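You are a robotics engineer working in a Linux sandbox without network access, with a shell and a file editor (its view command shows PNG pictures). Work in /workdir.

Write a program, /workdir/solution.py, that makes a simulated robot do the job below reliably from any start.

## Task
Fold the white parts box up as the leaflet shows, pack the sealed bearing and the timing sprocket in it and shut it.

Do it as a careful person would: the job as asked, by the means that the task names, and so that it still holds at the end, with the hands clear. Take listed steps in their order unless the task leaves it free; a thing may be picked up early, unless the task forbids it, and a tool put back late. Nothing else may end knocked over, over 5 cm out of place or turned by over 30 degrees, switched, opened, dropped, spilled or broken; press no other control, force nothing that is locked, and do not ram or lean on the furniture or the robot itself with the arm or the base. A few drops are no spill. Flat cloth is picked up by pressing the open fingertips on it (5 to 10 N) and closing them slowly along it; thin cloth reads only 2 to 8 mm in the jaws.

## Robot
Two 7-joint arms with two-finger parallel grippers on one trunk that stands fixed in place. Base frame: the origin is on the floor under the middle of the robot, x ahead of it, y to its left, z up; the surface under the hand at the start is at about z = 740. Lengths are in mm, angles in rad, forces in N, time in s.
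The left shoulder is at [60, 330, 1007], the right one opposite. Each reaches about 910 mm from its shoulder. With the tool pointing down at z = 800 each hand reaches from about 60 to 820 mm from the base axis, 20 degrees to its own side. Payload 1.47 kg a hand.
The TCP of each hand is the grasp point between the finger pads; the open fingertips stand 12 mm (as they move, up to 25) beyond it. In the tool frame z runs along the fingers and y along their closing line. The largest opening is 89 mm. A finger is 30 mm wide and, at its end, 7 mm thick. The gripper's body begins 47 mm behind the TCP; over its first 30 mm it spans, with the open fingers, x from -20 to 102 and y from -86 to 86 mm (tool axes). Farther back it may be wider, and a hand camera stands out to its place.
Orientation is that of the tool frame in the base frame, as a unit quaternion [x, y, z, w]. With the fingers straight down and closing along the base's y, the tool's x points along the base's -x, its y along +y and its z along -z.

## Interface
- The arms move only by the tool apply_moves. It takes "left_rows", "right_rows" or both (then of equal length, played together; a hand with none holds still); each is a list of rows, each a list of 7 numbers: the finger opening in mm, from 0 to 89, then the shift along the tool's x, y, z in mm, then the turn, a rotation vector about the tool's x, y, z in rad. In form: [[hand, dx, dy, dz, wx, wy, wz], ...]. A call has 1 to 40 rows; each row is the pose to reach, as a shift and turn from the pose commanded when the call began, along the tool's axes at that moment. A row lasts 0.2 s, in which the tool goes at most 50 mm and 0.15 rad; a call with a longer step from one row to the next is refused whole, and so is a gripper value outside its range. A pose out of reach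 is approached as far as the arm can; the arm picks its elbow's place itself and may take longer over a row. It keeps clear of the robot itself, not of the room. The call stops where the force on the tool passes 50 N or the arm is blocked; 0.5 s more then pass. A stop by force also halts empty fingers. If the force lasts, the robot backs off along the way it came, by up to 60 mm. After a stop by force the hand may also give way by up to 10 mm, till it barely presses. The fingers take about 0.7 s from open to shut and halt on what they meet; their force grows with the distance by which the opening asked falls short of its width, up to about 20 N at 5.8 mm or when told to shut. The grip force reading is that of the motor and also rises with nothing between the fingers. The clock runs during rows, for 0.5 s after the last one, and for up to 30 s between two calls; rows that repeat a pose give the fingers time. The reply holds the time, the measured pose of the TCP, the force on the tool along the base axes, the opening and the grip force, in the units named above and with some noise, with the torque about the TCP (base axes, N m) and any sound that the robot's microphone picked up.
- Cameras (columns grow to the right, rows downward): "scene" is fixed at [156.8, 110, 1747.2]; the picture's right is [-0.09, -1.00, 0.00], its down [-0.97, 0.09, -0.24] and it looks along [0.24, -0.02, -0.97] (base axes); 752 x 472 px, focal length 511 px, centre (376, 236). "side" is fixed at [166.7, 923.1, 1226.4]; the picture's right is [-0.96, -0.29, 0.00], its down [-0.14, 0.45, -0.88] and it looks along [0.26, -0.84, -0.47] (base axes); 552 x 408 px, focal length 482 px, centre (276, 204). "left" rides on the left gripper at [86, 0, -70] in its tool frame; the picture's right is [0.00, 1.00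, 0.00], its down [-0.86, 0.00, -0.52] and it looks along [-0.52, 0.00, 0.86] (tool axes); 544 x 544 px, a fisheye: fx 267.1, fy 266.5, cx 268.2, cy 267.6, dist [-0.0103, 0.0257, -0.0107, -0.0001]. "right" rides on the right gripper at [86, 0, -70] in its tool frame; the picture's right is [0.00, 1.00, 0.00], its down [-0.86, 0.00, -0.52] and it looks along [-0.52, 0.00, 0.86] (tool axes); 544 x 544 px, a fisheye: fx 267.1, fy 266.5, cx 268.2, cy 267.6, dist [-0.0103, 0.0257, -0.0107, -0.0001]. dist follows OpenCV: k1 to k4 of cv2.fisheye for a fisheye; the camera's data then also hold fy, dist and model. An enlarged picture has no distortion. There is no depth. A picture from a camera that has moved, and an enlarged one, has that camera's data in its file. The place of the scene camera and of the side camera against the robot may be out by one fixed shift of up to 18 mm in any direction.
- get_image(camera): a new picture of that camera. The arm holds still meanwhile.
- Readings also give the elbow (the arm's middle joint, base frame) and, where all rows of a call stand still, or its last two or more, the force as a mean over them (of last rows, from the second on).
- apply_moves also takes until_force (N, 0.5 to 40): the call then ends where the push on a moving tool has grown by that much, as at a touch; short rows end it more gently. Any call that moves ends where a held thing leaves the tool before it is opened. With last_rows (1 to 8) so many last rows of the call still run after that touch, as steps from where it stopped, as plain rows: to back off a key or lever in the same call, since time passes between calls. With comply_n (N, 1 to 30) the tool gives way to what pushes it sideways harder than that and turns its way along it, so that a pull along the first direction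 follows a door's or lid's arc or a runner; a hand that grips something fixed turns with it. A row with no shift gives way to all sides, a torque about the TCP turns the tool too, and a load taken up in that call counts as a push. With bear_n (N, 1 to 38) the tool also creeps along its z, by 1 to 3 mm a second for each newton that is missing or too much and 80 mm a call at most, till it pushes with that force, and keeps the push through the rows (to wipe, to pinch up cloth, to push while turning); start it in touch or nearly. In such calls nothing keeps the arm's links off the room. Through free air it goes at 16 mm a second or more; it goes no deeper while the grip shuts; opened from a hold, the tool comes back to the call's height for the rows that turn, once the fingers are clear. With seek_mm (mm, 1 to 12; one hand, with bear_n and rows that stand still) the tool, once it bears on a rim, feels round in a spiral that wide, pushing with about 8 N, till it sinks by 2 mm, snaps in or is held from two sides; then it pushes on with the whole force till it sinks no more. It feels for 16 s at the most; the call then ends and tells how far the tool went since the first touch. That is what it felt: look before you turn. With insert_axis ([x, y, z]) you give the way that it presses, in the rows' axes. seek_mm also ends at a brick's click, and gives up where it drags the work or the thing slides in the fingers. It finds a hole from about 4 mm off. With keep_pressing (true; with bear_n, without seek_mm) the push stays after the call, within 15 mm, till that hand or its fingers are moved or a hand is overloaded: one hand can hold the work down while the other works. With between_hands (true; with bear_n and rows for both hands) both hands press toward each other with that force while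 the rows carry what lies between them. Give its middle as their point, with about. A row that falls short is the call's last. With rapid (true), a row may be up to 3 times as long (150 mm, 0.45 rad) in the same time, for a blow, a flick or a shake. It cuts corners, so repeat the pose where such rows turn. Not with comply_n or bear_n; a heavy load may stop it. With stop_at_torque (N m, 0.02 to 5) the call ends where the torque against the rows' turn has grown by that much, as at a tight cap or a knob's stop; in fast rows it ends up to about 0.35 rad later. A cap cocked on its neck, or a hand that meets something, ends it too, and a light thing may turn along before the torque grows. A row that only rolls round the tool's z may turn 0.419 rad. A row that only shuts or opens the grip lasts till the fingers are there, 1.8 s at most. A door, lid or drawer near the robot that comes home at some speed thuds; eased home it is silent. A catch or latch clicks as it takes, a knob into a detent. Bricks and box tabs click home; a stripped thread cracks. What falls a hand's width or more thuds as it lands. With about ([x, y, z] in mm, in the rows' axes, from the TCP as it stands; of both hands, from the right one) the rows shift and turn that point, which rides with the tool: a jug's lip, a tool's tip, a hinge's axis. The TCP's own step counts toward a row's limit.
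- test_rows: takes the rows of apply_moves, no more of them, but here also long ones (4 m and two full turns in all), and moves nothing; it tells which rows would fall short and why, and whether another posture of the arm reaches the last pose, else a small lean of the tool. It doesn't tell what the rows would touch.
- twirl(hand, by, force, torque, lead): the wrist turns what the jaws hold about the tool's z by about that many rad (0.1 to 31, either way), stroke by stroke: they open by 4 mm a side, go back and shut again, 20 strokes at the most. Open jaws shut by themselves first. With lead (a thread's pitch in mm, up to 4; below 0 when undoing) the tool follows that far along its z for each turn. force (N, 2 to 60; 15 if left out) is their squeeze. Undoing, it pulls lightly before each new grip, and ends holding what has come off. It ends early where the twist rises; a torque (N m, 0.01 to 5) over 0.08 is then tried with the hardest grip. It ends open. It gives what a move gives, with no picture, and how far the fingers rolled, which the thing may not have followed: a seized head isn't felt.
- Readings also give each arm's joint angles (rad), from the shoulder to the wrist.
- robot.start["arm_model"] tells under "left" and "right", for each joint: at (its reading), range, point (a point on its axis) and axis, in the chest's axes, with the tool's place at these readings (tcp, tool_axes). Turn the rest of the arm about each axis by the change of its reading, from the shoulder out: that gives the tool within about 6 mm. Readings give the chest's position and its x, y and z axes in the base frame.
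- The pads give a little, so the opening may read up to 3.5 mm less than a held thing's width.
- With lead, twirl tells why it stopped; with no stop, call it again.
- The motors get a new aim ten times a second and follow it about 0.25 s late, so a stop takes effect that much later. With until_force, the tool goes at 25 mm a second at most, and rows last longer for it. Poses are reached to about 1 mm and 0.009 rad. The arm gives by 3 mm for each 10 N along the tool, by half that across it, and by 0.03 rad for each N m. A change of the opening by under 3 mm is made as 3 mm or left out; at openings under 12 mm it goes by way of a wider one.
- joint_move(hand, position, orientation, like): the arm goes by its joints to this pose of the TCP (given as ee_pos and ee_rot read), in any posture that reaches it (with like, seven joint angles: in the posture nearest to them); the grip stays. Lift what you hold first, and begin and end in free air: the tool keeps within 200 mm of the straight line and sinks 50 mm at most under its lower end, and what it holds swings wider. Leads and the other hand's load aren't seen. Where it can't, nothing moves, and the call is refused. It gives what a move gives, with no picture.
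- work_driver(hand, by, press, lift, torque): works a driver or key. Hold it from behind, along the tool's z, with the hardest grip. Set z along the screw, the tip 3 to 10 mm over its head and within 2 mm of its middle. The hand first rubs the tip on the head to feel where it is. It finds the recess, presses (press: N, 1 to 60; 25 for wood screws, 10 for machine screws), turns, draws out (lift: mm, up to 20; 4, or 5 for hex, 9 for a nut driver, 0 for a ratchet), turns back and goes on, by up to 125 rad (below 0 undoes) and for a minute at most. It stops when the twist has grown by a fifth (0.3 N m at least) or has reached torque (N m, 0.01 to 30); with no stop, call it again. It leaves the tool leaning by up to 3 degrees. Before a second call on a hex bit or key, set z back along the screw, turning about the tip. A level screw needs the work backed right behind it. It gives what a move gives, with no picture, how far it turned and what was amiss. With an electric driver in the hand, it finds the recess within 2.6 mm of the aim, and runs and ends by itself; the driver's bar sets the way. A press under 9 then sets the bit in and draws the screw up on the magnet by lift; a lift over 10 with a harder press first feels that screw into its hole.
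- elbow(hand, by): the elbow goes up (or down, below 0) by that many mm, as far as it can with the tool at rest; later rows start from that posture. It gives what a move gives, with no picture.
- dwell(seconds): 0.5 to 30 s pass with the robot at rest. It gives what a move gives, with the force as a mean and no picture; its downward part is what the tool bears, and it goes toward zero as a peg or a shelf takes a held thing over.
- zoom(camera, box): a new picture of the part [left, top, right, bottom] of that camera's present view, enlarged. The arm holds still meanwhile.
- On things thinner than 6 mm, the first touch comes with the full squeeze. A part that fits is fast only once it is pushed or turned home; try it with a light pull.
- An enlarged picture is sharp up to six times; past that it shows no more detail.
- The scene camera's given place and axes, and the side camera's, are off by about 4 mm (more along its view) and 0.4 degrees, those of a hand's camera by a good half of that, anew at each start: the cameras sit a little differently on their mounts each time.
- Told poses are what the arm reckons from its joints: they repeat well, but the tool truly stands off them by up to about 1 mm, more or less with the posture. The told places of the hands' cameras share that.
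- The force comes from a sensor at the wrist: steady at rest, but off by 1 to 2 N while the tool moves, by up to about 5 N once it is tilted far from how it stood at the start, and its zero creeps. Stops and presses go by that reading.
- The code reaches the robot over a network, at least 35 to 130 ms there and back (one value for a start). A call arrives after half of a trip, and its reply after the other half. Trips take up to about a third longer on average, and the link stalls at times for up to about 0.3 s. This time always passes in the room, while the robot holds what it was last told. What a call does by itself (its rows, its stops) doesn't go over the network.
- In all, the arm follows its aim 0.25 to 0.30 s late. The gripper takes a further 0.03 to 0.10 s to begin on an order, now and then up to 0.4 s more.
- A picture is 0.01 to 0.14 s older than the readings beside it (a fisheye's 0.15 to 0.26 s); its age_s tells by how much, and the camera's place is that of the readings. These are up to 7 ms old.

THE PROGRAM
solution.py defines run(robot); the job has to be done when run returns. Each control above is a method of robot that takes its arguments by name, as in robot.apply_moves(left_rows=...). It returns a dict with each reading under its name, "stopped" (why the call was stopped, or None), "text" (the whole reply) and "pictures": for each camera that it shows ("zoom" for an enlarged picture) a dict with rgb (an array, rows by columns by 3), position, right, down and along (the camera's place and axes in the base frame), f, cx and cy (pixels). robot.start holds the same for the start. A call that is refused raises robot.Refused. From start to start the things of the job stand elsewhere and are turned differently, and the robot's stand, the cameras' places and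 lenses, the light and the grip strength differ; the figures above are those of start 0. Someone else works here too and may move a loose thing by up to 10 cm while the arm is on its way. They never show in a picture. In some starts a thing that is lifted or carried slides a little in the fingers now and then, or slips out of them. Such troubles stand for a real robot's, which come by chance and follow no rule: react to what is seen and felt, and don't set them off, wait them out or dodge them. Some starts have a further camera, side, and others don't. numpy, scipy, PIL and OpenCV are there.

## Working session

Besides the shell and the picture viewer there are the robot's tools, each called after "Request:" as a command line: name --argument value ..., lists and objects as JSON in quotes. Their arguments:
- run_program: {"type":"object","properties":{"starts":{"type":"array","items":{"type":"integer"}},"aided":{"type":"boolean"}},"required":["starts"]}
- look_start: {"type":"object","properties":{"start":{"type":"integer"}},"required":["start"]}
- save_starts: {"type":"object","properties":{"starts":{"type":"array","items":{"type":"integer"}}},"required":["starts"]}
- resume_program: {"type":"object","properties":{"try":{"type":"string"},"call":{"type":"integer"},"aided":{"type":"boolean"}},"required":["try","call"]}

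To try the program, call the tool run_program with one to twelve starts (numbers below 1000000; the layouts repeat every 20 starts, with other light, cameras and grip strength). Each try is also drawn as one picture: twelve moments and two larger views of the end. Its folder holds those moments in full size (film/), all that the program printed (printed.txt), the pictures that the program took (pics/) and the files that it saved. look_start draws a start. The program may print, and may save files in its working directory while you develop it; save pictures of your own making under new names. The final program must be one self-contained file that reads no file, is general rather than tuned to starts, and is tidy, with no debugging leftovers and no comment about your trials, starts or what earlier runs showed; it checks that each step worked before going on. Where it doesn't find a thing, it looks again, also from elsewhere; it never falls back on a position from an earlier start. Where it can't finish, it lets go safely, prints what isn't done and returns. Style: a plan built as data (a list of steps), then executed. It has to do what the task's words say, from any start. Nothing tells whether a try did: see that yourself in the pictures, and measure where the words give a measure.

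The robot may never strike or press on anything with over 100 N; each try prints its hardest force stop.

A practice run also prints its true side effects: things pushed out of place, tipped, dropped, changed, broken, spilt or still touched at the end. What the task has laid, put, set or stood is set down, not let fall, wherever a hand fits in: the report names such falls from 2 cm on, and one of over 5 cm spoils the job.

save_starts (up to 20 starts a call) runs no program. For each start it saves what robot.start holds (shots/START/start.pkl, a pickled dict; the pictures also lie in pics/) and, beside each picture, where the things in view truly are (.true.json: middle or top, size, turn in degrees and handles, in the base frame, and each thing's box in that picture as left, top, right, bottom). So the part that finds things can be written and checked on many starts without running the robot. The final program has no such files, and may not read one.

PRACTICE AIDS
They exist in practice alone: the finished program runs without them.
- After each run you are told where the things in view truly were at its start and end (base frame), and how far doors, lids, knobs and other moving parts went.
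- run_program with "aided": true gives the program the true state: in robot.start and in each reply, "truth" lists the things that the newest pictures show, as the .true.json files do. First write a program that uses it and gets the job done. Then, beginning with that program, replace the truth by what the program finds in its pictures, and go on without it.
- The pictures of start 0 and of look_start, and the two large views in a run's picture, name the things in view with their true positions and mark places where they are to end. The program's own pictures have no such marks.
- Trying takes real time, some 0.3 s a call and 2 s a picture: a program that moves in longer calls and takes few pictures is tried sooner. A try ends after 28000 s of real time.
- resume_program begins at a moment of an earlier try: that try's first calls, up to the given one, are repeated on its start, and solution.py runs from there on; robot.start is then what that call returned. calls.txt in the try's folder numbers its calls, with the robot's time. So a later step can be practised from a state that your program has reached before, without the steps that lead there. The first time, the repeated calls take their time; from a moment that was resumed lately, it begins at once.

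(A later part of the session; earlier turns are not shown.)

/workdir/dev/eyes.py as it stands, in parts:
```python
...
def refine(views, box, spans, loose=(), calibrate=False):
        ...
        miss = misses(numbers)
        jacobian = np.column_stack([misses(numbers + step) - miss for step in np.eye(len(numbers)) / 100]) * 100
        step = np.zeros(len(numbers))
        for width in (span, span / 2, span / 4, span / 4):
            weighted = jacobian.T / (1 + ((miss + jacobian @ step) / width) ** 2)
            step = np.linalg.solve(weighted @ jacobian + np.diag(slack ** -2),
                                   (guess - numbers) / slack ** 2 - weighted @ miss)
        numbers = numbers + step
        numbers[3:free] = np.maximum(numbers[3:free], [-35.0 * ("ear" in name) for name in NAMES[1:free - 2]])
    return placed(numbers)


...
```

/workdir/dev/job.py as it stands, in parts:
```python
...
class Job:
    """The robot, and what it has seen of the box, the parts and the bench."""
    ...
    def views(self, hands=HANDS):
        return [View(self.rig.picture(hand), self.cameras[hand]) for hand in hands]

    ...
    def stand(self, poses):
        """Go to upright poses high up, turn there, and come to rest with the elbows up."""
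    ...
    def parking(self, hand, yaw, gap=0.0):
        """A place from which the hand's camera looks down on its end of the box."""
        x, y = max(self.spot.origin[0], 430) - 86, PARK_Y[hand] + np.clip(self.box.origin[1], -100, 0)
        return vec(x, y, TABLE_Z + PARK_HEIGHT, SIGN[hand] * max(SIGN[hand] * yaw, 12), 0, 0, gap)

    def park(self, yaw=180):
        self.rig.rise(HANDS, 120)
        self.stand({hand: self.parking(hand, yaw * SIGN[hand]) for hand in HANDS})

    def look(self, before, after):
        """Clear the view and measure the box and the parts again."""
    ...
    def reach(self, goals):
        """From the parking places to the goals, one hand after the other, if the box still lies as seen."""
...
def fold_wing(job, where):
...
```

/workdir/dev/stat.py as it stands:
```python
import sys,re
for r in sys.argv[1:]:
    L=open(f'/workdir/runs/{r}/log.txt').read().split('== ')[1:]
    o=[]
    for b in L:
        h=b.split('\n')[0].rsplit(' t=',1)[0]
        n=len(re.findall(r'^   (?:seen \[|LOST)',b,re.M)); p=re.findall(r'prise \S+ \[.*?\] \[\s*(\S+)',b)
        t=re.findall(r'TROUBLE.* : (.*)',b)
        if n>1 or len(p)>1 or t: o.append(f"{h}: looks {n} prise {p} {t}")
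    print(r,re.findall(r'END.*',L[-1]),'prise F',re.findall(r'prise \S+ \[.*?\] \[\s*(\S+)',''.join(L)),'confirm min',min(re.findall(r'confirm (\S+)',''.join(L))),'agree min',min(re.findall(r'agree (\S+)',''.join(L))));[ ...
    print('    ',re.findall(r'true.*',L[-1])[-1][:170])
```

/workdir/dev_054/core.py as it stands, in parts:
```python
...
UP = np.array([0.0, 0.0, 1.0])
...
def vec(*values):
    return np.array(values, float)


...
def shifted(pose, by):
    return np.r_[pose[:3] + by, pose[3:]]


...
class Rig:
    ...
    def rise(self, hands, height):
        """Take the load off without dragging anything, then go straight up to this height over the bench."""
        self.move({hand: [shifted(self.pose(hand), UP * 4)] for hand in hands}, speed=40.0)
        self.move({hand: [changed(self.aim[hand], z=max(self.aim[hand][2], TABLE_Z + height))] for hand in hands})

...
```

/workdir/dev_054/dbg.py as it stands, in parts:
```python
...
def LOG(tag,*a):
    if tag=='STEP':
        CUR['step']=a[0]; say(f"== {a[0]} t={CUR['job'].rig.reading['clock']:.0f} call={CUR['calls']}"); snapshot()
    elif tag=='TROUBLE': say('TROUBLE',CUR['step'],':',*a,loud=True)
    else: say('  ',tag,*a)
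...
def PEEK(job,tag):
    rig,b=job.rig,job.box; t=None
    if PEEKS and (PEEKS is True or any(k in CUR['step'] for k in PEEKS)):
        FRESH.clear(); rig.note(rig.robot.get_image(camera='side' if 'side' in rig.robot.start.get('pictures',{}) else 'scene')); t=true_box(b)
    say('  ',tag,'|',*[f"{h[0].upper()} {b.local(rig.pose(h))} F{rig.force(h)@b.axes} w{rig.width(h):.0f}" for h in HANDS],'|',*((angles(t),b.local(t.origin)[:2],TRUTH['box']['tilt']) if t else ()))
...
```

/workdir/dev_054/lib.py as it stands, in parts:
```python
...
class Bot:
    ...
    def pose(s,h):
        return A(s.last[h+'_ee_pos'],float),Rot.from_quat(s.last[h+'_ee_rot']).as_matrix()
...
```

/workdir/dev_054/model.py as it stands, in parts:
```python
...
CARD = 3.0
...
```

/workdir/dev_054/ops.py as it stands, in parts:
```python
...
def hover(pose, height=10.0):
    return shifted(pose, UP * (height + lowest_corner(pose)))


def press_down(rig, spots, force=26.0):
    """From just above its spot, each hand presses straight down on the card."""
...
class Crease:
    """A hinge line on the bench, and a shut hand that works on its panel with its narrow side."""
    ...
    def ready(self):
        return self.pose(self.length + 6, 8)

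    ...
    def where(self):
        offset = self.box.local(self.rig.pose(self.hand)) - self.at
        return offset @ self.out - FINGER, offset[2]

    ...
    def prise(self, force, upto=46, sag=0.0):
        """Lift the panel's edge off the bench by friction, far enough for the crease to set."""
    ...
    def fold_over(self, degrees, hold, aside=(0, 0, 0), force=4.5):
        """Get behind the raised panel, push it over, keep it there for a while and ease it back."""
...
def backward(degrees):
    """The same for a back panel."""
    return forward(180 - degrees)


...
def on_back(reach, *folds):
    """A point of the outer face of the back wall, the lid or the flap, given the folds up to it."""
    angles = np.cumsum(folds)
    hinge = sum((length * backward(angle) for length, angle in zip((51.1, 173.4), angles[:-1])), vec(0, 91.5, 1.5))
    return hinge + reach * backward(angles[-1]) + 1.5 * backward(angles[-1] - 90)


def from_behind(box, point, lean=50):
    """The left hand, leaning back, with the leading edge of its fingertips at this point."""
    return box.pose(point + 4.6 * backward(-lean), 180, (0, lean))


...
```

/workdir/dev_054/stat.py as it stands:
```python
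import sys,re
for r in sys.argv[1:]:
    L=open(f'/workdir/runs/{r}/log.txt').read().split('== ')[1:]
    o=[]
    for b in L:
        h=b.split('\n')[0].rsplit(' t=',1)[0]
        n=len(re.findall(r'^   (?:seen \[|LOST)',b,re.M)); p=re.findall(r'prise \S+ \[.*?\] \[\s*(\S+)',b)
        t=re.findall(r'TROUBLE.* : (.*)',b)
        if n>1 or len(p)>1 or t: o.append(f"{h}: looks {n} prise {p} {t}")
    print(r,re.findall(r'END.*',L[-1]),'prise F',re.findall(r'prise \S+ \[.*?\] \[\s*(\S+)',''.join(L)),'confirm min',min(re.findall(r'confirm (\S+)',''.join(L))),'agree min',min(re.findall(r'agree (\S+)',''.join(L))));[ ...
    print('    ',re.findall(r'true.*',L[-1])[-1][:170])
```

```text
truly, parts that move: white parts box left back ear turns from 90 (shut) to 0 (open) degrees: 0 at the start, -25.9 to 170 on the way, 89.4 at the end; white parts box back wall turns from 90 (shut) to 0 (open) degrees: -0 at the start, -0.1 to 89.8 on the way, 87.6 at the end; white parts box left side turns from 90 (shut) to 0 (open) degrees: 0 at the start, 0 to 145.5 on the way, 89.4 at the end; white parts box left lid wing turns from 90 (shut) to 0 (open) degrees: 0 at the start, 0 to 169.7 on the way, 95.9 at the end; white parts box lid turns from 90 (shut) to 0 (open) degrees: 0 at the start, 0 to 93.4 on the way, 93.4 at the end; white parts box right back ear turns from 90 (shut) to 0 (open) degrees: 0 at the start, -20.3 to 171.8 on the way, 89.5 at the end; white parts box right lid wing turns from 90 (shut) to 0 (open) degrees: 0 at the start, 0 to 172 on the way, 97.5 at the end; white parts box right side turns from 90 (shut) to 0 (open) degrees: 0 at the start, 0 to 143.5 on the way, 89.4 at the end
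The box is folded, packed and shut.

start 37: the program ran to its end; ended at 1083 s after 598 calls; force stops 0; side effects: none; picture: runs/055_start37/film.png
truly, at the start (base frame, mm): white parts box middle [504.0, 113.0, 741.0], turned -19.0 degrees; sealed bearing middle [416.0, -100.0, 749.0], turned -39.0 degrees; white parts box inside top [505.0, 115.0, 743.0], turned -19.0 degrees; timing sprocket middle [602.0, -87.0, 750.0], turned -48.0 degrees; white parts box left side middle [398.0, 150.0, 741.0], turned to 0.0 degrees (shut 90.0, open 0.0); white parts box left back ear middle [437.0, 260.0, 741.0], turned to 0.0 degrees (shut 90.0, open 0.0); white parts box back wall middle [543.0, 224.0, 741.0], turned to -0.0 degrees (shut 90.0, open 0.0); white parts box left front ear middle [360.0, 39.0, 741.0], turned to -0.0 degrees (shut 90.0, open 0.0); white parts box inner wall middle [447.0, -52.0, 741.0], turned to 0.0 degrees (shut 90.0, open 0.0); white parts box front wall middle [466.0, 2.0, 741.0], turned to -0.0 degrees (shut 90.0, open 0.0); white parts box wall top middle [456.0, -25.0, 741.0], turned to -0.0 degrees (shut 90.0, open 0.0); white parts box right side middle [610.0, 76.0, 741.0], turned to 0.0 degrees (shut 90.0, open 0.0); white parts box right front ear middle [571.0, -35.0, 741.0], turned to -0.0 degrees (shut 90.0, open 0.0); white parts box right back ear middle [649.0, 186.0, 741.0], turned to 0.0 degrees (shut 90.0, open 0.0); white parts box left lid wing middle [485.0, 366.0, 741.0], turned to 0.0 degrees (shut 90.0, open 0.0); white parts box lid middle [580.0, 329.0, 741.0], turned to 0.0 degrees (shut 90.0, open 0.0)
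truly, at the end (base frame, mm): white parts box middle [479.0, -92.0, 741.0], turned -1.0 degrees; white parts box inside top [479.0, -90.0, 743.0], turned -1.0 degrees; white parts box wall top middle [477.0, -181.0, 793.0], turned to 89.6 degrees (shut 90.0, open 0.0); white parts box front wall middle [477.0, -184.0, 767.0], turned to 89.4 degrees (shut 90.0, open 0.0); white parts box inner wall middle [478.0, -177.0, 767.0], turned to 89.6 degrees (shut 90.0, open 0.0); white parts box lid flap middle [478.0, -172.0, 768.0], turned to 86.3 degrees (shut 90.0, open 0.0); white parts box lid middle [479.0, -85.0, 791.0], turned to 93.4 degrees (shut 90.0, open 0.0); white parts box left lid wing middle [400.0, -86.0, 771.0], turned to 96.2 degrees (shut 90.0, open 0.0); white parts box left side middle [393.0, -90.0, 767.0], turned to 89.4 degrees (shut 90.0, open 0.0); white parts box right lid wing middle [559.0, -90.0, 771.0], turned to 97.6 degrees (shut 90.0, open 0.0); white parts box right side middle [566.0, -94.0, 767.0], turned to 89.4 degrees (shut 90.0, open 0.0); white parts box back wall middle [481.0, 1.0, 767.0], turned to 87.6 degrees (shut 90.0, open 0.0)
truly, parts that move: white parts box left side turns from 90 (shut) to 0 (open) degrees: 0 at the start, 0 to 144.7 on the way, 89.4 at the end; white parts box left back ear turns from 90 (shut) to 0 (open) degrees: 0 at the start, -23.7 to 172 on the way, 89.4 at the end; white parts box back wall turns from 90 (shut) to 0 (open) degrees: -0 at the start, -0.1 to 90.3 on the way, 87.6 at the end; white parts box left front ear turns from 90 (shut) to 0 (open) degrees: -0 at the start, -23.7 to 168.6 on the way, 89.6 at the end; white parts box inner wall turns from 90 (shut) to 0 (open) degrees: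 0 at the start, 0 to 109.4 on the way, 89.6 at the end; white parts box front wall turns from 90 (shut) to 0 (open) degrees: -0 at the start, -0 to 90.7 on the way, 89.4 at the end; white parts box wall top turns from 90 (shut) to 0 (open) degrees: -0 at the start, -0 to 98.1 on the way, 89.6 at the end; white parts box right side turns from 90 (shut) to 0 (open) degrees: 0 at the start, 0 to 142.6 on the way, 89.4 at the end
The box is folded, packed and shut.

start 38: the program ran to its end; ended at 1012 s after 579 calls; force stops 0; side effects: none; picture: runs/055_start38/film.png
truly, at the start (base frame, mm): white parts box middle [508.0, 129.0, 741.0], turned -11.0 degrees; sealed bearing middle [589.0, -173.0, 749.0], turned -23.0 degrees; white parts box inside top [508.0, 130.0, 743.0], turned -11.0 degrees; timing sprocket middle [460.0, -121.0, 750.0], turned 37.0 degrees; white parts box left side middle [398.0, 151.0, 741.0], turned to 0.0 degrees (shut 90.0, open 0.0); white parts box left back ear middle [421.0, 265.0, 741.0], turned to 0.0 degrees (shut 90.0, open 0.0); white parts box back wall middle [531.0, 244.0, 741.0], turned to -0.0 degrees (shut 90.0, open 0.0); white parts box left front ear middle [374.0, 36.0, 741.0], turned to -0.0 degrees (shut 90.0, open 0.0); white parts box front wall middle [484.0, 14.0, 741.0], turned to -0.0 degrees (shut 90.0, open 0.0); white parts box wall top middle [479.0, -15.0, 741.0], turned to -0.0 degrees (shut 90.0, open 0.0); white parts box inner wall middle [473.0, -42.0, 741.0], turned to 0.0 degrees (shut 90.0, open 0.0); white parts box right side middle [618.0, 106.0, 741.0], turned to 0.0 degrees (shut 90.0, open 0.0); white parts box right back ear middle [641.0, 221.0, 741.0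], turned to 0.0 degrees (shut 90.0, open 0.0); white parts box left lid wing middle [454.0, 377.0, 741.0], turned to 0.0 degrees (shut 90.0, open 0.0); white parts box lid middle [553.0, 353.0, 741.0], turned to 0.0 degrees (shut 90.0, open 0.0); white parts box right front ear middle [594.0, -9.0, 741.0], turned to -0.0 degrees (shut 90.0, open 0.0)
truly, at the end (base frame, mm): white parts box middle [481.0, -95.0, 741.0], turned 0.0 degrees; white parts box inside top [481.0, -94.0, 743.0], turned 0.0 degrees; white parts box wall top middle [481.0, -184.0, 793.0], turned to 88.8 degrees (shut 90.0, open 0.0); white parts box front wall middle [481.0, -187.0, 767.0], turned to 89.4 degrees (shut 90.0, open 0.0); white parts box lid flap middle [481.0, -176.0, 769.0], turned to 86.5 degrees (shut 90.0, open 0.0); white parts box inner wall middle [481.0, -180.0, 768.0], turned to 90.4 degrees (shut 90.0, open 0.0); white parts box lid middle [481.0, -88.0, 791.0], turned to 93.3 degrees (shut 90.0, open 0.0); white parts box left lid wing middle [400.0, -92.0, 771.0], turned to 95.1 degrees (shut 90.0, open 0.0); white parts box left side middle [394.0, -96.0, 767.0], turned to 89.4 degrees (shut 90.0, open 0.0); white parts box right lid wing middle [560.0, -91.0, 771.0], turned to 97.4 degrees (shut 90.0, open 0.0); white parts box right side middle [567.0, -95.0, 767.0], turned to 89.4 degrees (shut 90.0, open 0.0); white parts box back wall middle [480.0, -3.0, 767.0], turned to 87.6 degrees (shut 90.0, open 0.0); leaflet middle [802.0, 141.0, 873.0], turned -94.0 degrees
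truly, parts that move: white parts box left side turns from 90 (shut) to 0 (open) degrees: 0 at the start, 0 to 144.2 on the way, 89.4 at the end; white parts box left back ear turns from 90 (shut) to 0 (open) degrees: 0 at the start, -22.3 to 171 on the way, 89.5 at the end; white parts box back wall turns from 90 (shut) to 0 (open) degrees: -0 at the start, -1.9 to 90.5 on the way, 87.6 at the end; white parts box left front ear turns from 90 (shut) to 0 (open) degrees: -0 at the start, -22.3 to 169.5 on the way, 89.6 at the end; white parts box front wall turns from 90 (shut) to 0 (open) degrees: -0 at the start, -0 to 90.7 on the way, 89.4 at the end; white parts box wall top turns from 90 (shut) to 0 (open) degrees: -0 at the start, -0 to 98.2 on the way, 88.8 at the end; white parts box inner wall turns from 90 (shut) to 0 (open) degrees: 0 at the start, 0 to 108.3 on the way, 90.4 at the end; white parts box right side turns from 90 (shut) to 0 (open) degrees: 0 at the start, 0 to 143.5 on the way, 89.4 at the end
The box is folded, packed and shut.

start 39: the program ran to its end; ended at 1007 s after 563 calls; force stops 0; side effects: none; picture: runs/055_start39/film.png
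truly, at the start (base frame, mm): white parts box middle [501.0, 184.0, 741.0], turned 40.0 degrees; sealed bearing middle [444.0, -61.0, 749.0], turned 78.0 degrees; white parts box inside top [500.0, 185.0, 743.0], turned 40.0 degrees; timing sprocket middle [652.0, -184.0, 750.0], turned -47.0 degrees; white parts box right back ear middle [513.0, 345.0, 741.0], turned to 0.0 degrees (shut 90.0, open 0.0); white parts box back wall middle [427.0, 274.0, 741.0], turned to -0.0 degrees (shut 90.0, open 0.0); white parts box right lid wing middle [432.0, 428.0, 741.0], turned to 0.0 degrees (shut 90.0, open 0.0); white parts box right side middle [588.0, 255.0, 741.0], turned to -0.0 degrees (shut 90.0, open 0.0); white parts box lid middle [355.0, 360.0, 741.0], turned to -0.0 degrees (shut 90.0, open 0.0); white parts box left back ear middle [341.0, 202.0, 741.0], turned to 0.0 degrees (shut 90.0, open 0.0); white parts box left front ear middle [490.0, 22.0, 741.0], turned to -0.0 degrees (shut 90.0, open 0.0); white parts box left lid wing middle [275.0, 298.0, 741.0], turned to 0.0 degrees (shut 90.0, open 0.0); leaflet middle [784.0, 349.0, 873.0], turned -84.0 degrees; white parts box lid flap middle [287.0, 443.0, 741.0], turned to 0.0 degrees (shut 90.0, open 0.0); white parts box left side middle [415.0, 112.0, 741.0], turned to 0.0 degrees (shut 90.0, open 0.0); white parts box right front ear middle [663.0, 165.0, 741.0], turned to -0.0 degrees (shut 90.0, open 0.0)
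truly, at the end (base frame, mm): white parts box middle [481.0, -96.0, 741.0], turned 1.0 degrees; white parts box inside top [481.0, -94.0, 743.0], turned 1.0 degrees; white parts box wall top middle [482.0, -184.0, 793.0], turned to 89.8 degrees (shut 90.0, open 0.0); white parts box front wall middle [483.0, -188.0, 767.0], turned to 89.4 degrees (shut 90.0, open 0.0); white parts box lid flap middle [482.0, -176.0, 768.0], turned to 86.4 degrees (shut 90.0, open 0.0); white parts box inner wall middle [482.0, -181.0, 767.0], turned to 89.4 degrees (shut 90.0, open 0.0); white parts box lid middle [480.0, -89.0, 791.0], turned to 93.4 degrees (shut 90.0, open 0.0); white parts box left lid wing middle [401.0, -94.0, 771.0], turned to 96.5 degrees (shut 90.0, open 0.0); white parts box left side middle [394.0, -98.0, 767.0], turned to 89.4 degrees (shut 90.0, open 0.0); white parts box right lid wing middle [560.0, -90.0, 771.0], turned to 97.8 degrees (shut 90.0, open 0.0); white parts box right side middle [567.0, -94.0, 767.0], turned to 89.4 degrees (shut 90.0, open 0.0); white parts box back wall middle [479.0, -3.0, 767.0], turned to 87.6 degrees (shut 90.0, open 0.0); leaflet middle [784.0, 349.0, 873.0], turned -84.0 degrees
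truly, parts that move: white parts box right back ear turns from 90 (shut) to 0 (open) degrees: 0 at the start, -19.6 to 170.3 on the way, 89.5 at the end; white parts box back wall turns from 90 (shut) to 0 (open) degrees: -0 at the start, -0.7 to 89.5 on the way, 87.6 at the end; white parts box right lid wing turns from 90 (shut) to 0 (open) degrees: 0 at the start, 0 to 172 on the way, 97.8 at the end; white parts box right side turns from 90 (shut) to 0 (open) degrees: -0 at the start, -0 to 143.3 on the way, 89.4 at the end; white parts box lid turns from 90 (shut) to 0 (open) degrees: -0 at the start, -0 to 93.4 on the way, 93.4 at the end; white parts box left back ear turns from 90 (shut) to 0 (open) degrees: 0 at the start, -25.3 to 170.6 on the way, 89.5 at the end; white parts box left front ear turns from 90 (shut) to 0 (open) degrees: -0 at the start, -25.3 to 170.1 on the way, 89.6 at the end; white parts box left lid wing turns from 90 (shut) to 0 (open) degrees: 0 at the start, 0 to 170.4 on the way, 96.5 at the end
The box is folded, packed and shut.
```

```bash
cd /workdir/dev; python3 stat.py $(cd ../runs; ls -d 055_*) | grep -v "^     true" | cut -c1-170; ./lg 055_start33 'pack the sprocket' 'shut the lid' 200; tail -45 ../runs/055_start33/calls.txt | head -3;  ./lg 055_start21 'move the bearing' 'move the sprocket' 200
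```

```text
055_start20 ['END t= 1019.4'] prise F ['11.1', '9.7', '4.5', '9.9', '9.8', '5.8'] confirm min 0.66 agree min 0.92
055_start21 ['END t= 1070.7'] prise F ['-0.1', '4.7', '10.', '4.7', '10.5', '9.7', '9.6'] confirm min 0.60 agree min 0.92
     move the bearing out of the way: looks 2 prise [] ['the jaws did not get the bearing']
     slide the blank to a free place: looks 2 prise [] []
     fold the near side: looks 1 prise ['-0.1', '4.7'] []
055_start23 ['END t= 1024.5'] prise F ['11.2', '10.', '4.1', '8.7', '10.6', '5.9'] confirm min 0.69 agree min 0.92
055_start24 ['END t= 1008.8'] prise F ['10.', '10.5', '4.', '8.', '10.2', '10.5'] confirm min 0.65 agree min 0.95
     roll the inner wall down till its tabs click: looks 2 prise [] []
055_start27 ['END t= 921.0'] prise F ['11.4', '9.8', '4.5', '9.6', '10.2', '4.9'] confirm min 0.61 agree min 0.94
055_start28 ['END t= 977.8'] prise F ['10.5', '10.1', '4.9', '8.3', '10.6', '5.5'] confirm min 0.59 agree min 0.91
055_start33 ['END t= 1054.3'] prise F ['9.4', '0.2', '10.8', '4.6', '9.4', '10.4', '9.5'] confirm min 0.59 agree min 0.92
     fold the far side: looks 1 prise ['0.2', '10.8'] []
     pack the sprocket: looks 2 prise [] ['a move was cut short (stopped in row 3 (right hand): the held thing left the tool; the commanded pose is now the measured one)'
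055_start35 ['END t= 1050.0'] prise F ['10.5', '9.6', '4.6', '8.7', '10.3', '5.9'] confirm min 0.64 agree min 0.90
     fold the near front ear: looks 2 prise [] []
055_start36 ['END t= 987.5'] prise F ['10.3', '9.9', '4.9', '8.4', '10.2', '11.3'] confirm min 0.52 agree min 0.92
055_start37 ['END t= 1082.5'] prise F ['-0.', '10.1', '9.5', '4.5', '0.3', '8.2', '10.3', '9.2'] confirm min 0.59 agree min 0.92
     fold the near side: looks 1 prise ['-0.', '10.1'] []
     fold the near wing: looks 1 prise ['0.3', '8.2'] []
055_start38 ['END t= 1011.9'] prise F ['11.1', '9.3', '5.2', '7.9', '9.8', '5.6'] confirm min 0.67 agree min 0.94
055_start39 ['END t= 1006.5'] prise F ['8.3', '10.3', '4.4', '8.9', '9.6', '9.9'] confirm min 0.60 agree min 0.92
     slide the blank to a free place: looks 2 prise [] []
== pack the sprocket t=931 call=502
 seen sprocket [732. -181.3] [731.8 -183.5] (np.float64(0.7411437034606934), np.float64(2.31296481110094e-16))
 MSG stopped in row 3 (right hand): the held thing left the tool; the commanded pose is now the measured one
 FAIL right [221.4 -91.9 28.4] [731.5 -183.9 768.4 -112.6 -0.1 0.1 40. ] [0.2 0.1 1.4] [0.4 1. -0.3 1.1 0.3 1.1 -1.1]
TROUBLE pack the sprocket : a move was cut short (stopped in row 3 (right hand): the held thing left the tool; the commanded pose is now the measured one)
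 true [509.2 -91.1 0. ] F=89 T=90 I=89 B?43 L=39 W-=98 W+=98 P=59 b[-35.2 -0.9 12. ] s[222.8 -90.9 10. ] tilt 0
 seen [510.1 -92.2 -0. ] F=89 T=84 I=87 B=43 L=41 W-=98 W+=99 P=60 agree 0.96
 VISION ERR [0.8 -1.1 -0. ] {'T': -6}
 parts b[-35.3 0.2] s[221.7 -91.3] ['bearing']
 seen sprocket [731.8 -183.5] [733.3 -184.7] (np.float64(0.7527726292610168), np.float64(1.719777711971403e-16))
 set 2 [-0.5 -0.9 3.9] 49.2
 true [509.2 -91.1 0. ] F=89 T=90 I=89 B?43 L=39 W-=98 W+=98 P=59 b[-35.2 -0.9 12. ] s[37.8 -0.9 13. ] tilt 0
 seen [510. -92.2 -0. ] F=89 T=84 I=87 B=43 L=41 W-=98 W+=99 P=60 agree 0.96
 VISION ERR [0.8 -1. -0. ] {'T': -6}
 parts b[-35.3 0.2] s[38.5 2. ] ['bearing', 'sprocket']
== shut the lid t=998 call=547
537 986.7 s apply_moves
538 988.0 s apply_moves
539 989.2 s apply_moves
== move the bearing out of the way t=19 call=11
 seen bearing [284.7 -22.2] [284.7 -21.7] (np.float64(1.8867071866989136), np.float64(0.044529616832733154))
TROUBLE move the bearing out of the way : the jaws did not get the bearing
 true [393.9 214.3 22.2] b[-195.2 -262. 9. ] s[-101.8 -350.8 10. ] tilt 0
 seen [393.9 213.3 22.3] agree 0.97
 parts b[-194.7 -260.7] s[-102.2 -349.6] []
 seen bearing [312.9 -101.9] [312.9 -102.5] (np.float64(1.8495161533355713), np.float64(0.04736965149641037))
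 set 2 [0.6 -0.4 2.9] 51.5
 true [393.9 214.3 22.2] b[-257.4 -414.8 9. ] s[-101.8 -350.8 10. ] tilt 0
 seen [393.7 213.1 22.3] agree 0.96
 parts b[-255.9 -413.9] s[-101.6 -349.9] []
== move the sprocket out of the way t=83 call=55
```

```bash
cd /workdir/dev; cp -r /workdir/dev /workdir/dev_055; ./lg 055_start35 'fold the near front ear' 'fold the far front' 200; ./lg 055_start24 'roll the inner' 'slide the lid' 200 | head -12; cat > x1.py <<'E'

def exp(job):
    rig, box = job.rig, job.box
    crease = Crease(rig, box, "left", 270, (0, 316), (0, 1), 43.5)
    hold = box.pose((0, 200, CARD), -270, (0, -10))
    job.reach({"left": crease.ready(), "right": hover(hold)})
    press_down(rig, {"right": hold})
    crease.prise(11.0)
    PEEK(job,'prised')
    rig.go("left", crease.pose(50, crease.where()[1]), speed=50.0)
    PEEK(job,'released')
    crease.fold_over(65, 0)
    job.look(job.box.folds, {'flap':25})
def exp2(job):
    rig, box = job.rig, job.box
    def go(speed, *points):
        rig.go("left", *(from_behind(box, point) for point in points), speed=speed)
        PEEK(job,'go')
    hold = box.pose((0, -36, CARD), -270, (0, -18))
    job.reach({"right": hover(hold), "left": from_behind(box, vec(0, 375, 10))})
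    press_down(rig, {"right": hold}, 24.0)
    go(40.0, vec(0,346,10))
    go(60.0, *(on_back(250, a) for a in range(3, 16, 3)))
    go(80.0, on_back(215, 18), on_back(200, 25))
    go(80.0, on_back(170, 35), on_back(150, 42))
    go(80.0, on_back(120, 52), on_back(100, 60))
    go(60.0, on_back(70, 68), on_back(44, 72))
    go(30.0, on_back(44, 81), on_back(44, 90))
    go(60.0, *(on_back(44, a) for a in (80,70,60)))
    go(60.0, on_back(80,50), on_back(120,42), on_back(160,32))
    go(60.0, on_back(200,22), on_back(240,14),on_back(290,8))
    rig.rise(['right'],100); PEEK(job,'free')
    job.park(); PEEK(job,'parked'); job.views()
def exp3(job):
    rig, box = job.rig, job.box
    P=lambda a: box.pose(vec(0,91.5,3)+130*backward(a), -270, (0,-10))
    job.stand({'right':job.parking('right',-270)})
    rig.go('right',P(55)); PEEK(job,'above')
    for a in (40,30,20,10,2):
        rig.go('right',P(a),speed=40.); PEEK(job,f'at {a}')
    for a in (10,20,30,40,55):
        rig.go('right',P(a),speed=40.); PEEK(job,f'at {a}')
    job.park(); job.views()
def run(robot):
    job=Job(robot)
    for f in (exp,exp2,exp3):
        LOG('STEP',f.__name__); f(job)
E
./mk -r 055_start27 'fold the near wing' PEEKS=True x1.py
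```

```text
== fold the near front ear t=286 call=170
 confirm 0.96 moved 1.6
 bear [-0.7 -0.8 1.4] [-1.9 1.1 3.2]
 bear [-1. -0.9 1.6] [-2.5 -1. 1.7]
 bear [-0.8 -0.8 1.4] [-2. 1.1 3.2]
 true [450.2 2.4 0. ] Ef-=-11 Ef+=-8 Eb-=-11 Eb+?-7 b[146.8 -217.4 9. ] s[65.8 -282.4 10. ] tilt 0
 seen [449.9 0.8 -0.2] Ef-=-11 Ef+=-7 Eb-=-11 Eb+=-7 agree 0.97
 parts b[146.8 -216.3] s[67.3 -284. ] []
 confirm 0.93 moved 1.7
 true [450.5 2.9 0. ] Ef-=90 Ef+=-8 Eb-=-11 Eb+?-7 b[146.5 -217.9 9. ] s[65.5 -282.9 10. ] tilt 0
 seen [449.7 1.5 0.1] Ef-=91 Ef+=-7 Eb-=-11 Eb+=-7 agree 0.97
 parts b[145.8 -217.9] s[65.8 -285. ] []
== fold the far front ear t=352 call=209
== roll the inner wall down till its tabs click t=469 call=256
 confirm 0.94 moved 1.3
 bear [-2.3 -1.2 1.3] [-1.7 0.4 3. ]
 bear [-1.3 -1.7 2.4] [-1.1 0.7 1. ]
 bear [-0.6 -1.2 0.7] [-1.2 0.6 1.1]
 true [449.5 3.4 0. ] F=49 T=51 I=15 b[-65.5 -279.4 9. ] s[72.5 -248.4 10. ] tilt 0
 seen [449.1 2.2 -0. ] F=49 T=40 I=29 agree 0.96
 VISION ERR [-0.4 -1.2 -0. ] {'T': -11, 'I': 13}
 parts b[-64.8 -278.4] s[73.2 -249.2] []
 confirm 0.92 moved 1.3
 bear [-4.5 3.3 9.6]
 bear [-3.2 3.4 6.9]
055_start27 fold the near wing call 298
```

Request:
resume_program --try "055_start27" --call 298 --aided true

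```text
start 27: the program crashed; ended at 609 s after 53 calls; force stops 1, the hardest at 50 N; side effects: parts carton is still touched; parts carton flap is still touched; picture: runs/056_start27/film.png
truly, at the start (base frame, mm): white parts box middle [490.0, 57.0, 741.0], turned 2.0 degrees; sealed bearing middle [323.0, -253.0, 749.0], turned -153.0 degrees; white parts box inside top [489.0, 59.0, 743.0], turned 2.0 degrees; timing sprocket middle [423.0, -282.0, 750.0], turned 103.0 degrees; white parts box back wall middle [486.0, 174.0, 741.0], turned to -0.0 degrees (shut 90.0, open 0.0); white parts box left back ear middle [375.0, 171.0, 741.0], turned to 0.0 degrees (shut 90.0, open 0.0); white parts box left side middle [377.0, 54.0, 741.0], turned to 0.0 degrees (shut 90.0, open 0.0); white parts box inner wall middle [494.0, -118.0, 741.0], turned to 0.0 degrees (shut 90.0, open 0.0); white parts box right back ear middle [598.0, 177.0, 741.0], turned to 0.0 degrees (shut 90.0, open 0.0); white parts box wall top middle [493.0, -89.0, 741.0], turned to -0.0 degrees (shut 90.0, open 0.0); white parts box right side middle [602.0, 60.0, 741.0], turned to 0.0 degrees (shut 90.0, open 0.0); white parts box left front ear middle [381.0, -63.0, 741.0], turned to -0.0 degrees (shut 90.0, open 0.0); white parts box lid middle [484.0, 286.0, 741.0], turned to 0.0 degrees (shut 90.0, open 0.0); white parts box left lid wing middle [381.0, 287.0, 741.0], turned to 0.0 degrees (shut 90.0, open 0.0); white parts box front wall middle [493.0, -60.0, 741.0], turned to -0.0 degrees (shut 90.0, open 0.0); white parts box right lid wing middle [585.0, 292.0, 741.0], turned to 0.0 degrees (shut 90.0, open 0.0)
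truly, at the end (base frame, mm): white parts box middle [455.0, -149.0, 742.0], turned -2.0 degrees; sealed bearing middle [323.0, -253.0, 749.0], turned -153.0 degrees; white parts box inside top [455.0, -147.0, 743.0], turned -2.0 degrees; timing sprocket middle [423.0, -282.0, 750.0], turned 103.0 degrees; white parts box lid flap middle [465.0, 126.0, 885.0], turned to 31.1 degrees (shut 90.0, open 0.0); white parts box left side middle [369.0, -146.0, 767.0], turned to 89.3 degrees (shut 90.0, open 0.0); white parts box right side middle [542.0, -152.0, 767.0], turned to 89.2 degrees (shut 90.0, open 0.0); white parts box inner wall middle [453.0, -233.0, 767.0], turned to 89.6 degrees (shut 90.0, open 0.0); white parts box wall top middle [452.0, -237.0, 793.0], turned to 89.6 degrees (shut 90.0, open 0.0); white parts box front wall middle [452.0, -240.0, 767.0], turned to 89.4 degrees (shut 90.0, open 0.0); white parts box lid middle [462.0, 57.0, 806.0], turned to 36.5 degrees (shut 90.0, open 0.0); white parts box left back ear middle [400.0, -58.0, 768.0], turned to 88.1 degrees (shut 90.0, open 0.0); white parts box right back ear middle [517.0, -62.0, 768.0], turned to 89.6 degrees (shut 90.0, open 0.0); white parts box left front ear middle [395.0, -235.0, 767.0], turned to 89.6 degrees (shut 90.0, open 0.0); white parts box right front ear middle [510.0, -239.0, 767.0], turned to 89.6 degrees (shut 90.0, open 0.0); white parts box back wall middle [459.0, -32.0, 745.0], turned to 6.2 degrees (shut 90.0, open 0.0)
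truly, parts that move: white parts box back wall turns from 90 (shut) to 0 (open) degrees: -0 at the start, -0.3 to 7.5 on the way, 6.2 at the end; white parts box left back ear turns from 90 (shut) to 0 (open) degrees: 0 at the start, -24.8 to 169.6 on the way, 88.1 at the end; white parts box left side turns from 90 (shut) to 0 (open) degrees: 0 at the start, 0 to 145.1 on the way, 89.3 at the end; white parts box inner wall turns from 90 (shut) to 0 (open) degrees: 0 at the start, 0 to 107.8 on the way, 89.6 at the end; white parts box right back ear turns from 90 (shut) to 0 (open) degrees: 0 at the start, -20.3 to 172 on the way, 89.6 at the end; white parts box wall top turns from 90 (shut) to 0 (open) degrees: -0 at the start, -0 to 98.2 on the way, 89.6 at the end; white parts box right side turns from 90 (shut) to 0 (open) degrees: 0 at the start, 0 to 143.5 on the way, 89.2 at the end; white parts box left front ear turns from 90 (shut) to 0 (open) degrees: -0 at the start, -24.8 to 171.3 on the way, 89.6 at the end
Traceback (most recent call last):
  File "solution.py", line 1526, in run
    LOG('STEP',f.__name__); f(job)
                            ~^^^^^
  File "solution.py", line 1505, in exp2
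    go(80.0, on_back(120, 52), on_back(100, 60))
    ~~^^^^^^^^^^^^^^^^^^^^^^^^^^^^^^^^^^^^^^^^^^
  File "solution.py", line 1496, in go
    rig.go("left", *(from_behind(box, point) for point in points), speed=speed)
    ~~~~~~^^^^^^^^^^^^^^^^^^^^^^^^^^^^^^^^^^^^^^^^^^^^^^^^^^^^^^^^^^^^^^^^^^^^^
  File "solution.py", line 200, in go
    self.move({hand: list(way)}, **options)
    ~~~~~~~~~^^^^^^^^^^^^^^^^^^^^^^^^^^^^^^
  File "solution.py", line 185, in move
    self.check(reply, parts)
    ~~~~~~~~~~^^^^^^^^^^^^^^
  File "solution.py", line 1406, in check
    try: _check(s,r,hands)
         ~~~~~~^^^^^^^^^^^
  File "solution.py", line 197, in check
    raise (Slipped if "left the tool" in why else Failed)(f"a move was cut short ({why})")
<run_path>.Failed: a move was cut short (stopped in row 3 (left hand): the force on the tool passed its limit at 50 N (the readings are from after the stop); the commanded pose is now the measured one)
```

```bash
cd /workdir/dev; ./lg 056_start27 'exp' 'END' 220 | grep -v '^ bear'
```

```text
== exp t=528 call=298
 confirm 0.98 moved 0.8
 touch [42.6 1.1] [1.9 0.5]
 seat [42.6 0.8] [5.6 5. ]
 bite [42.4 0.8] [8.2 2. ]
 seat [42.4 0.8] [4.4 5.2]
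 bite [41.9 1.1] [11.5 2.9]
 prise -1.6 [23. 31.9] [6.4 4.1]
 prised | L [0.2 354. 31.9] F[0. 6.4 4.1] w0 R [-0.6 198.9 5.5] F[-0.4 -0.8 26.1] w0 | F=89 T=90 I=90 P=56 [0.3 -0.9] 0
 released | L [0.5 380. 31.3] F[-0.1 -0.4 0.4] w0 R [-0.6 198.9 5.5] F[-0.5 -1.1 26.5] w0 | F=89 T=90 I=90 P=26 [0.3 -0.9] 0
 over 65 [18.5 28.6] [4.1 2.7]
 true [454.7 -91.1 0.7] F=89 T=90 I=90 P=31 b[-133.6 -160.3 9. ] s[-34. -190.5 10. ] tilt 0
 seen [455.4 -91.3 0.6] F=90 T=87 I=91 W-=1 P=34 agree 1.00
 parts b[-132.6 -158.6] s[-34.4 -190.1] []
== exp2 t=584 call=331
 confirm 0.97 moved 0.6
 go | L [0.4 348.7 5.9] F[1. 2. -2.9] w0 R [-0.4 -36.5 7.9] F[3.3 3.4 19.2] w0 | F=89 T=90 I=90 L=1 W-?1 P=31 [-1.2 -0. ] 0
 go | L [0.8 337. 60.9] F[1.1 2. -3.1] w0 R [-0.5 -36.4 7.9] F[3.2 3.4 19.6] w0 | F=89 T=90 I=90 B=8 L=7 W-?1 P=31 [-1.2 -0.2] 0
 go | L [2.6 283.7 83.4] F[0.4 13.5 4.1] w0 R [-2.2 -39.5 7.5] F[0.6 -2.5 21.6] w0 | F=89 T=90 I=90 L=34 W-?1 P=31 [-1.9 -4.3] 0
 go | L [10.4 225.1 110.8] F[-1.2 31.5 26.3] w0 R [-2.4 -46.8 7.5] F[-1.6 -13.3 22.4] w0 | F=89 T=90 I=90 L=46 W-?1 P=31 [-1.2 -39.2] 0
 MSG stops so far: 1, the hardest at 50 N
 MSG stopped in row 3 (left hand): the force on the tool passed its limit at 50 N (the readings are from after the stop); the commanded pose is now the measured one
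 FAIL left [13.2 213.4 109.9] [466.2 122.2 849.9 181.4 -2.8 51.6 0. ] [1.5 1.4 -3.1] [1.1 0.2 -1. 2.4 1.3 1.1 -0.9]
```

```bash
cd /workdir/dev; cat > x1.py <<'E'

def exp(job):
    rig, box = job.rig, job.box
    crease = Crease(rig, box, "right", -270, (0, 91.5), (0, -1), 184.5)
    hold = box.pose((0, 122, CARD), 270, (0, 25))
    job.reach({"right": crease.ready(), "left": hover(hold)})
    press_down(rig, {"left": hold})
    crease.prise(6.0, upto=42)
    PEEK(job,'prised')
    def arc(d):
        cos, sin = np.cos(np.radians(d)), np.sin(np.radians(d))
        return crease.pose(183 * cos + 1.5 * sin - np.interp(d,(45,60),(3,0)), 1.5 + 183 * sin - np.interp(d,(45,70),(3,15)))
    for a in ((46,50),(55,60),(65,70),(75,80),(85,89)):
        rig.go('right',*map(arc,a),speed=40.,rest=2); PEEK(job,f'at {a}')
    for a in ((80,70,60,50),(45,40,35),(30,25,20),(15,10,5)):
        rig.go('right',*(crease.pose(183*np.cos(np.radians(d))+2,max(3,183*np.sin(np.radians(d))-30)) for d in a),speed=60.,rest=2); PEEK(job,f'at {a}')
    rig.go('right',crease.ready()); PEEK(job,'clear')
    rig.go('left',shifted(rig.pose('left'),UP*30),speed=20.); PEEK(job,'let go')
    job.look(job.box.folds, {'back wall':18,'lid':-24})
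def exp2(job):
    fold_wing(job,'near'); PEEK(job,'wing')
    job.look(job.box.folds, {'back wall':14,'lid':-18,'near wing':98})
def run(robot):
    job=Job(robot)
    for f in (exp,exp2):
        LOG('STEP',f.__name__); f(job)
E
sed -i 's/\[-35.0 \* ("ear" in name) for name/[-35.0 * ("ear" in name or name == "lid") for name/' eyes.py; grep -n '35.0' eyes.py
./mk -r 055_start27 'fold the near wing' PEEKS=True x1.py
```

```text
117:        numbers[3:free] = np.maximum(numbers[3:free], [-35.0 * ("ear" in name or name == "lid") for name in NAMES[1:free - 2]])
055_start27 fold the near wing call 298
```

Request:
resume_program --try "055_start27" --call 298 --aided true

```text
start 27: the program crashed; ended at 578 s after 33 calls; force stops 1, the hardest at 55 N; side effects: parts carton is still touched; parts carton front is still touched; parts carton back is still touched; picture: runs/057_start27/film.png
truly, at the start (base frame, mm): white parts box middle [490.0, 57.0, 741.0], turned 2.0 degrees; sealed bearing middle [323.0, -253.0, 749.0], turned -153.0 degrees; white parts box inside top [489.0, 59.0, 743.0], turned 2.0 degrees; timing sprocket middle [423.0, -282.0, 750.0], turned 103.0 degrees; white parts box back wall middle [486.0, 174.0, 741.0], turned to -0.0 degrees (shut 90.0, open 0.0); white parts box left back ear middle [375.0, 171.0, 741.0], turned to 0.0 degrees (shut 90.0, open 0.0); white parts box left side middle [377.0, 54.0, 741.0], turned to 0.0 degrees (shut 90.0, open 0.0); white parts box inner wall middle [494.0, -118.0, 741.0], turned to 0.0 degrees (shut 90.0, open 0.0); white parts box right back ear middle [598.0, 177.0, 741.0], turned to 0.0 degrees (shut 90.0, open 0.0); white parts box wall top middle [493.0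, -89.0, 741.0], turned to -0.0 degrees (shut 90.0, open 0.0); white parts box right side middle [602.0, 60.0, 741.0], turned to 0.0 degrees (shut 90.0, open 0.0); white parts box left front ear middle [381.0, -63.0, 741.0], turned to -0.0 degrees (shut 90.0, open 0.0); white parts box lid middle [484.0, 286.0, 741.0], turned to 0.0 degrees (shut 90.0, open 0.0); white parts box left lid wing middle [381.0, 287.0, 741.0], turned to 0.0 degrees (shut 90.0, open 0.0); white parts box front wall middle [493.0, -60.0, 741.0], turned to -0.0 degrees (shut 90.0, open 0.0); white parts box right lid wing middle [585.0, 292.0, 741.0], turned to 0.0 degrees (shut 90.0, open 0.0)
truly, at the end (base frame, mm): white parts box middle [454.0, -8.0, 832.0], turned 0.0 degrees; sealed bearing middle [323.0, -253.0, 749.0], turned -153.0 degrees; white parts box inside top [454.0, -6.0, 831.0], turned 0.0 degrees; timing sprocket middle [423.0, -282.0, 750.0], turned 103.0 degrees; white parts box back wall middle [454.0, 29.0, 741.0], turned to 83.3 degrees (shut 90.0, open 0.0); white parts box front wall middle [454.0, 7.0, 927.0], turned to 89.4 degrees (shut 90.0, open 0.0); white parts box inner wall middle [454.0, 8.0, 920.0], turned to 89.6 degrees (shut 90.0, open 0.0); white parts box right back ear middle [512.0, 28.0, 747.0], turned to 89.1 degrees (shut 90.0, open 0.0); white parts box left back ear middle [396.0, 29.0, 747.0], turned to 89.1 degrees (shut 90.0, open 0.0); white parts box wall top middle [454.0, 33.0, 926.0], turned to 89.6 degrees (shut 90.0, open 0.0); white parts box right front ear middle [512.0, 8.0, 923.0], turned to 89.6 degrees (shut 90.0, open 0.0); white parts box left front ear middle [397.0, 8.0, 923.0], turned to 89.6 degrees (shut 90.0,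 open 0.0); white parts box lid middle [454.0, 141.0, 741.0], turned to 0.0 degrees (shut 90.0, open 0.0); white parts box right side middle [541.0, 18.0, 835.0], turned to 89.2 degrees (shut 90.0, open 0.0); white parts box left side middle [367.0, 18.0, 835.0], turned to 89.3 degrees (shut 90.0, open 0.0); white parts box right lid wing middle [556.0, 144.0, 742.0], turned to 0.0 degrees (shut 90.0, open 0.0)
truly, parts that move: white parts box back wall turns from 90 (shut) to 0 (open) degrees: -0 at the start, -0 to 89.7 on the way, 83.3 at the end; white parts box left back ear turns from 90 (shut) to 0 (open) degrees: 0 at the start, 0 to 89.6 on the way, 89.1 at the end; white parts box left side turns from 90 (shut) to 0 (open) degrees: 0 at the start, 0 to 89.3 on the way, 89.3 at the end; white parts box inner wall turns from 90 (shut) to 0 (open) degrees: 0 at the start, 0 to 89.6 on the way, 89.6 at the end; white parts box right back ear turns from 90 (shut) to 0 (open) degrees: 0 at the start, 0 to 90 on the way, 89.1 at the end; white parts box wall top turns from 90 (shut) to 0 (open) degrees: -0 at the start, -0 to 89.6 on the way, 89.6 at the end; white parts box right side turns from 90 (shut) to 0 (open) degrees: 0 at the start, 0 to 89.2 on the way, 89.2 at the end; white parts box left front ear turns from 90 (shut) to 0 (open) degrees: -0 at the start, -0 to 90 on the way, 89.6 at the end
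Traceback (most recent call last):
  File "solution.py", line 1505, in run
    LOG('STEP',f.__name__); f(job)
                            ~^^^^^
  File "solution.py", line 1495, in exp
    rig.go('right',*(crease.pose(183*np.cos(np.radians(d))+2,max(3,183*np.sin(np.radians(d))-30)) for d in a),speed=60.,rest=2); PEEK(job,f'at {a}')
    ~~~~~~^^^^^^^^^^^^^^^^^^^^^^^^^^^^^^^^^^^^^^^^^^^^^^^^^^^^^^^^^^^^^^^^^^^^^^^^^^^^^^^^^^^^^^^^^^^^^^^^^^^^^^^^^^^^^^^^^^^^^
  File "solution.py", line 200, in go
    self.move({hand: list(way)}, **options)
    ~~~~~~~~~^^^^^^^^^^^^^^^^^^^^^^^^^^^^^^
  File "solution.py", line 185, in move
    self.check(reply, parts)
    ~~~~~~~~~~^^^^^^^^^^^^^^
  File "solution.py", line 1406, in check
    try: _check(s,r,hands)
         ~~~~~~^^^^^^^^^^^
  File "solution.py", line 197, in check
    raise (Slipped if "left the tool" in why else Failed)(f"a move was cut short ({why})")
<run_path>.Failed: a move was cut short (stopped in row 4 (right hand): the force on the tool passed its limit at 55 N (the readings are from after the stop); the commanded pose is now the measured one)
```

```bash
cd /workdir/dev; ./lg 057_start27 'exp' 'END' 220 | grep -v '^ bear'
```

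```text
== exp t=528 call=298
 confirm 0.99 moved 0.8
 touch [184.7 1.8] [2.2 0.9]
 seat [184.8 0.6] [3.4 3.3]
 bite [184.2 0.6] [4.3 2.7]
 seat [184.6 0.5] [4.3 3.5]
 bite [184. 0.7] [6.2 2.5]
 prise -0.5 [133.9 124.6] [6.9 4.1]
 prised | L [0.7 122. 9.8] F[3.3 -1.3 22.9] w0 R [-1.2 -57.4 124.6] F[-1.3 -6.9 4.1] w0 | F=89 T=90 I=90 B=42 W-?1 [-1.1 25.5] 42
 at (46, 50) | L [0.7 122.1 9.7] F[3.5 -1.3 22.8] w0 R [-1.1 -44. 138.1] F[-3.7 -7. 6. ] w0 | F=89 T=90 I=90 B=48 W-?1 [-1.1 32.3] 48
 at (55, 60) | L [0.7 122.1 9.7] F[3.7 -1.5 22.4] w0 R [-0.8 -20.8 155.4] F[-7.5 -9.6 14.1] w0 | F=89 T=90 I=90 B=58 W-?1 [-0.9 43.9] 57
 at (65, 70) | L [0.7 122.1 9.7] F[4.1 -1.5 22.1] w0 R [-0.2 10.7 171.4] F[-13.3 -10.9 25.4] w0 | F=89 T=90 I=90 B=69 W-?1 [-0.8 59.5] 69
 at (75, 80) | L [0.8 122.1 9.8] F[4.1 -1.6 22.1] w0 R [0.1 45.3 181. ] F[-9.2 -4.9 24.6] w0 | F=89 T=90 I=90 B=80 W-?1 [-0.7 76.9] 80
 at (85, 89) | L [0.8 122.1 9.8] F[4. -1.6 22.3] w0 R [0.5 76.4 184.4] F[-6.1 -0.7 22.8] w0 | F=89 T=90 I=90 B=90 W-?1 [-0.6 92.7] 90
 MSG stops so far: 1, the hardest at 55 N
 MSG stopped in row 4 (right hand): the force on the tool passed its limit at 55 N (the readings are from after the stop); the commanded pose is now the measured one
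 FAIL right [1.3 56.7 183.2] [455.9 -33.2 923.2 -268.7 -1. -1.9 0. ] [-1.8 -0.8 3.5] [0.1 0.1 0.5 2. -0. 1. 2.2]
```

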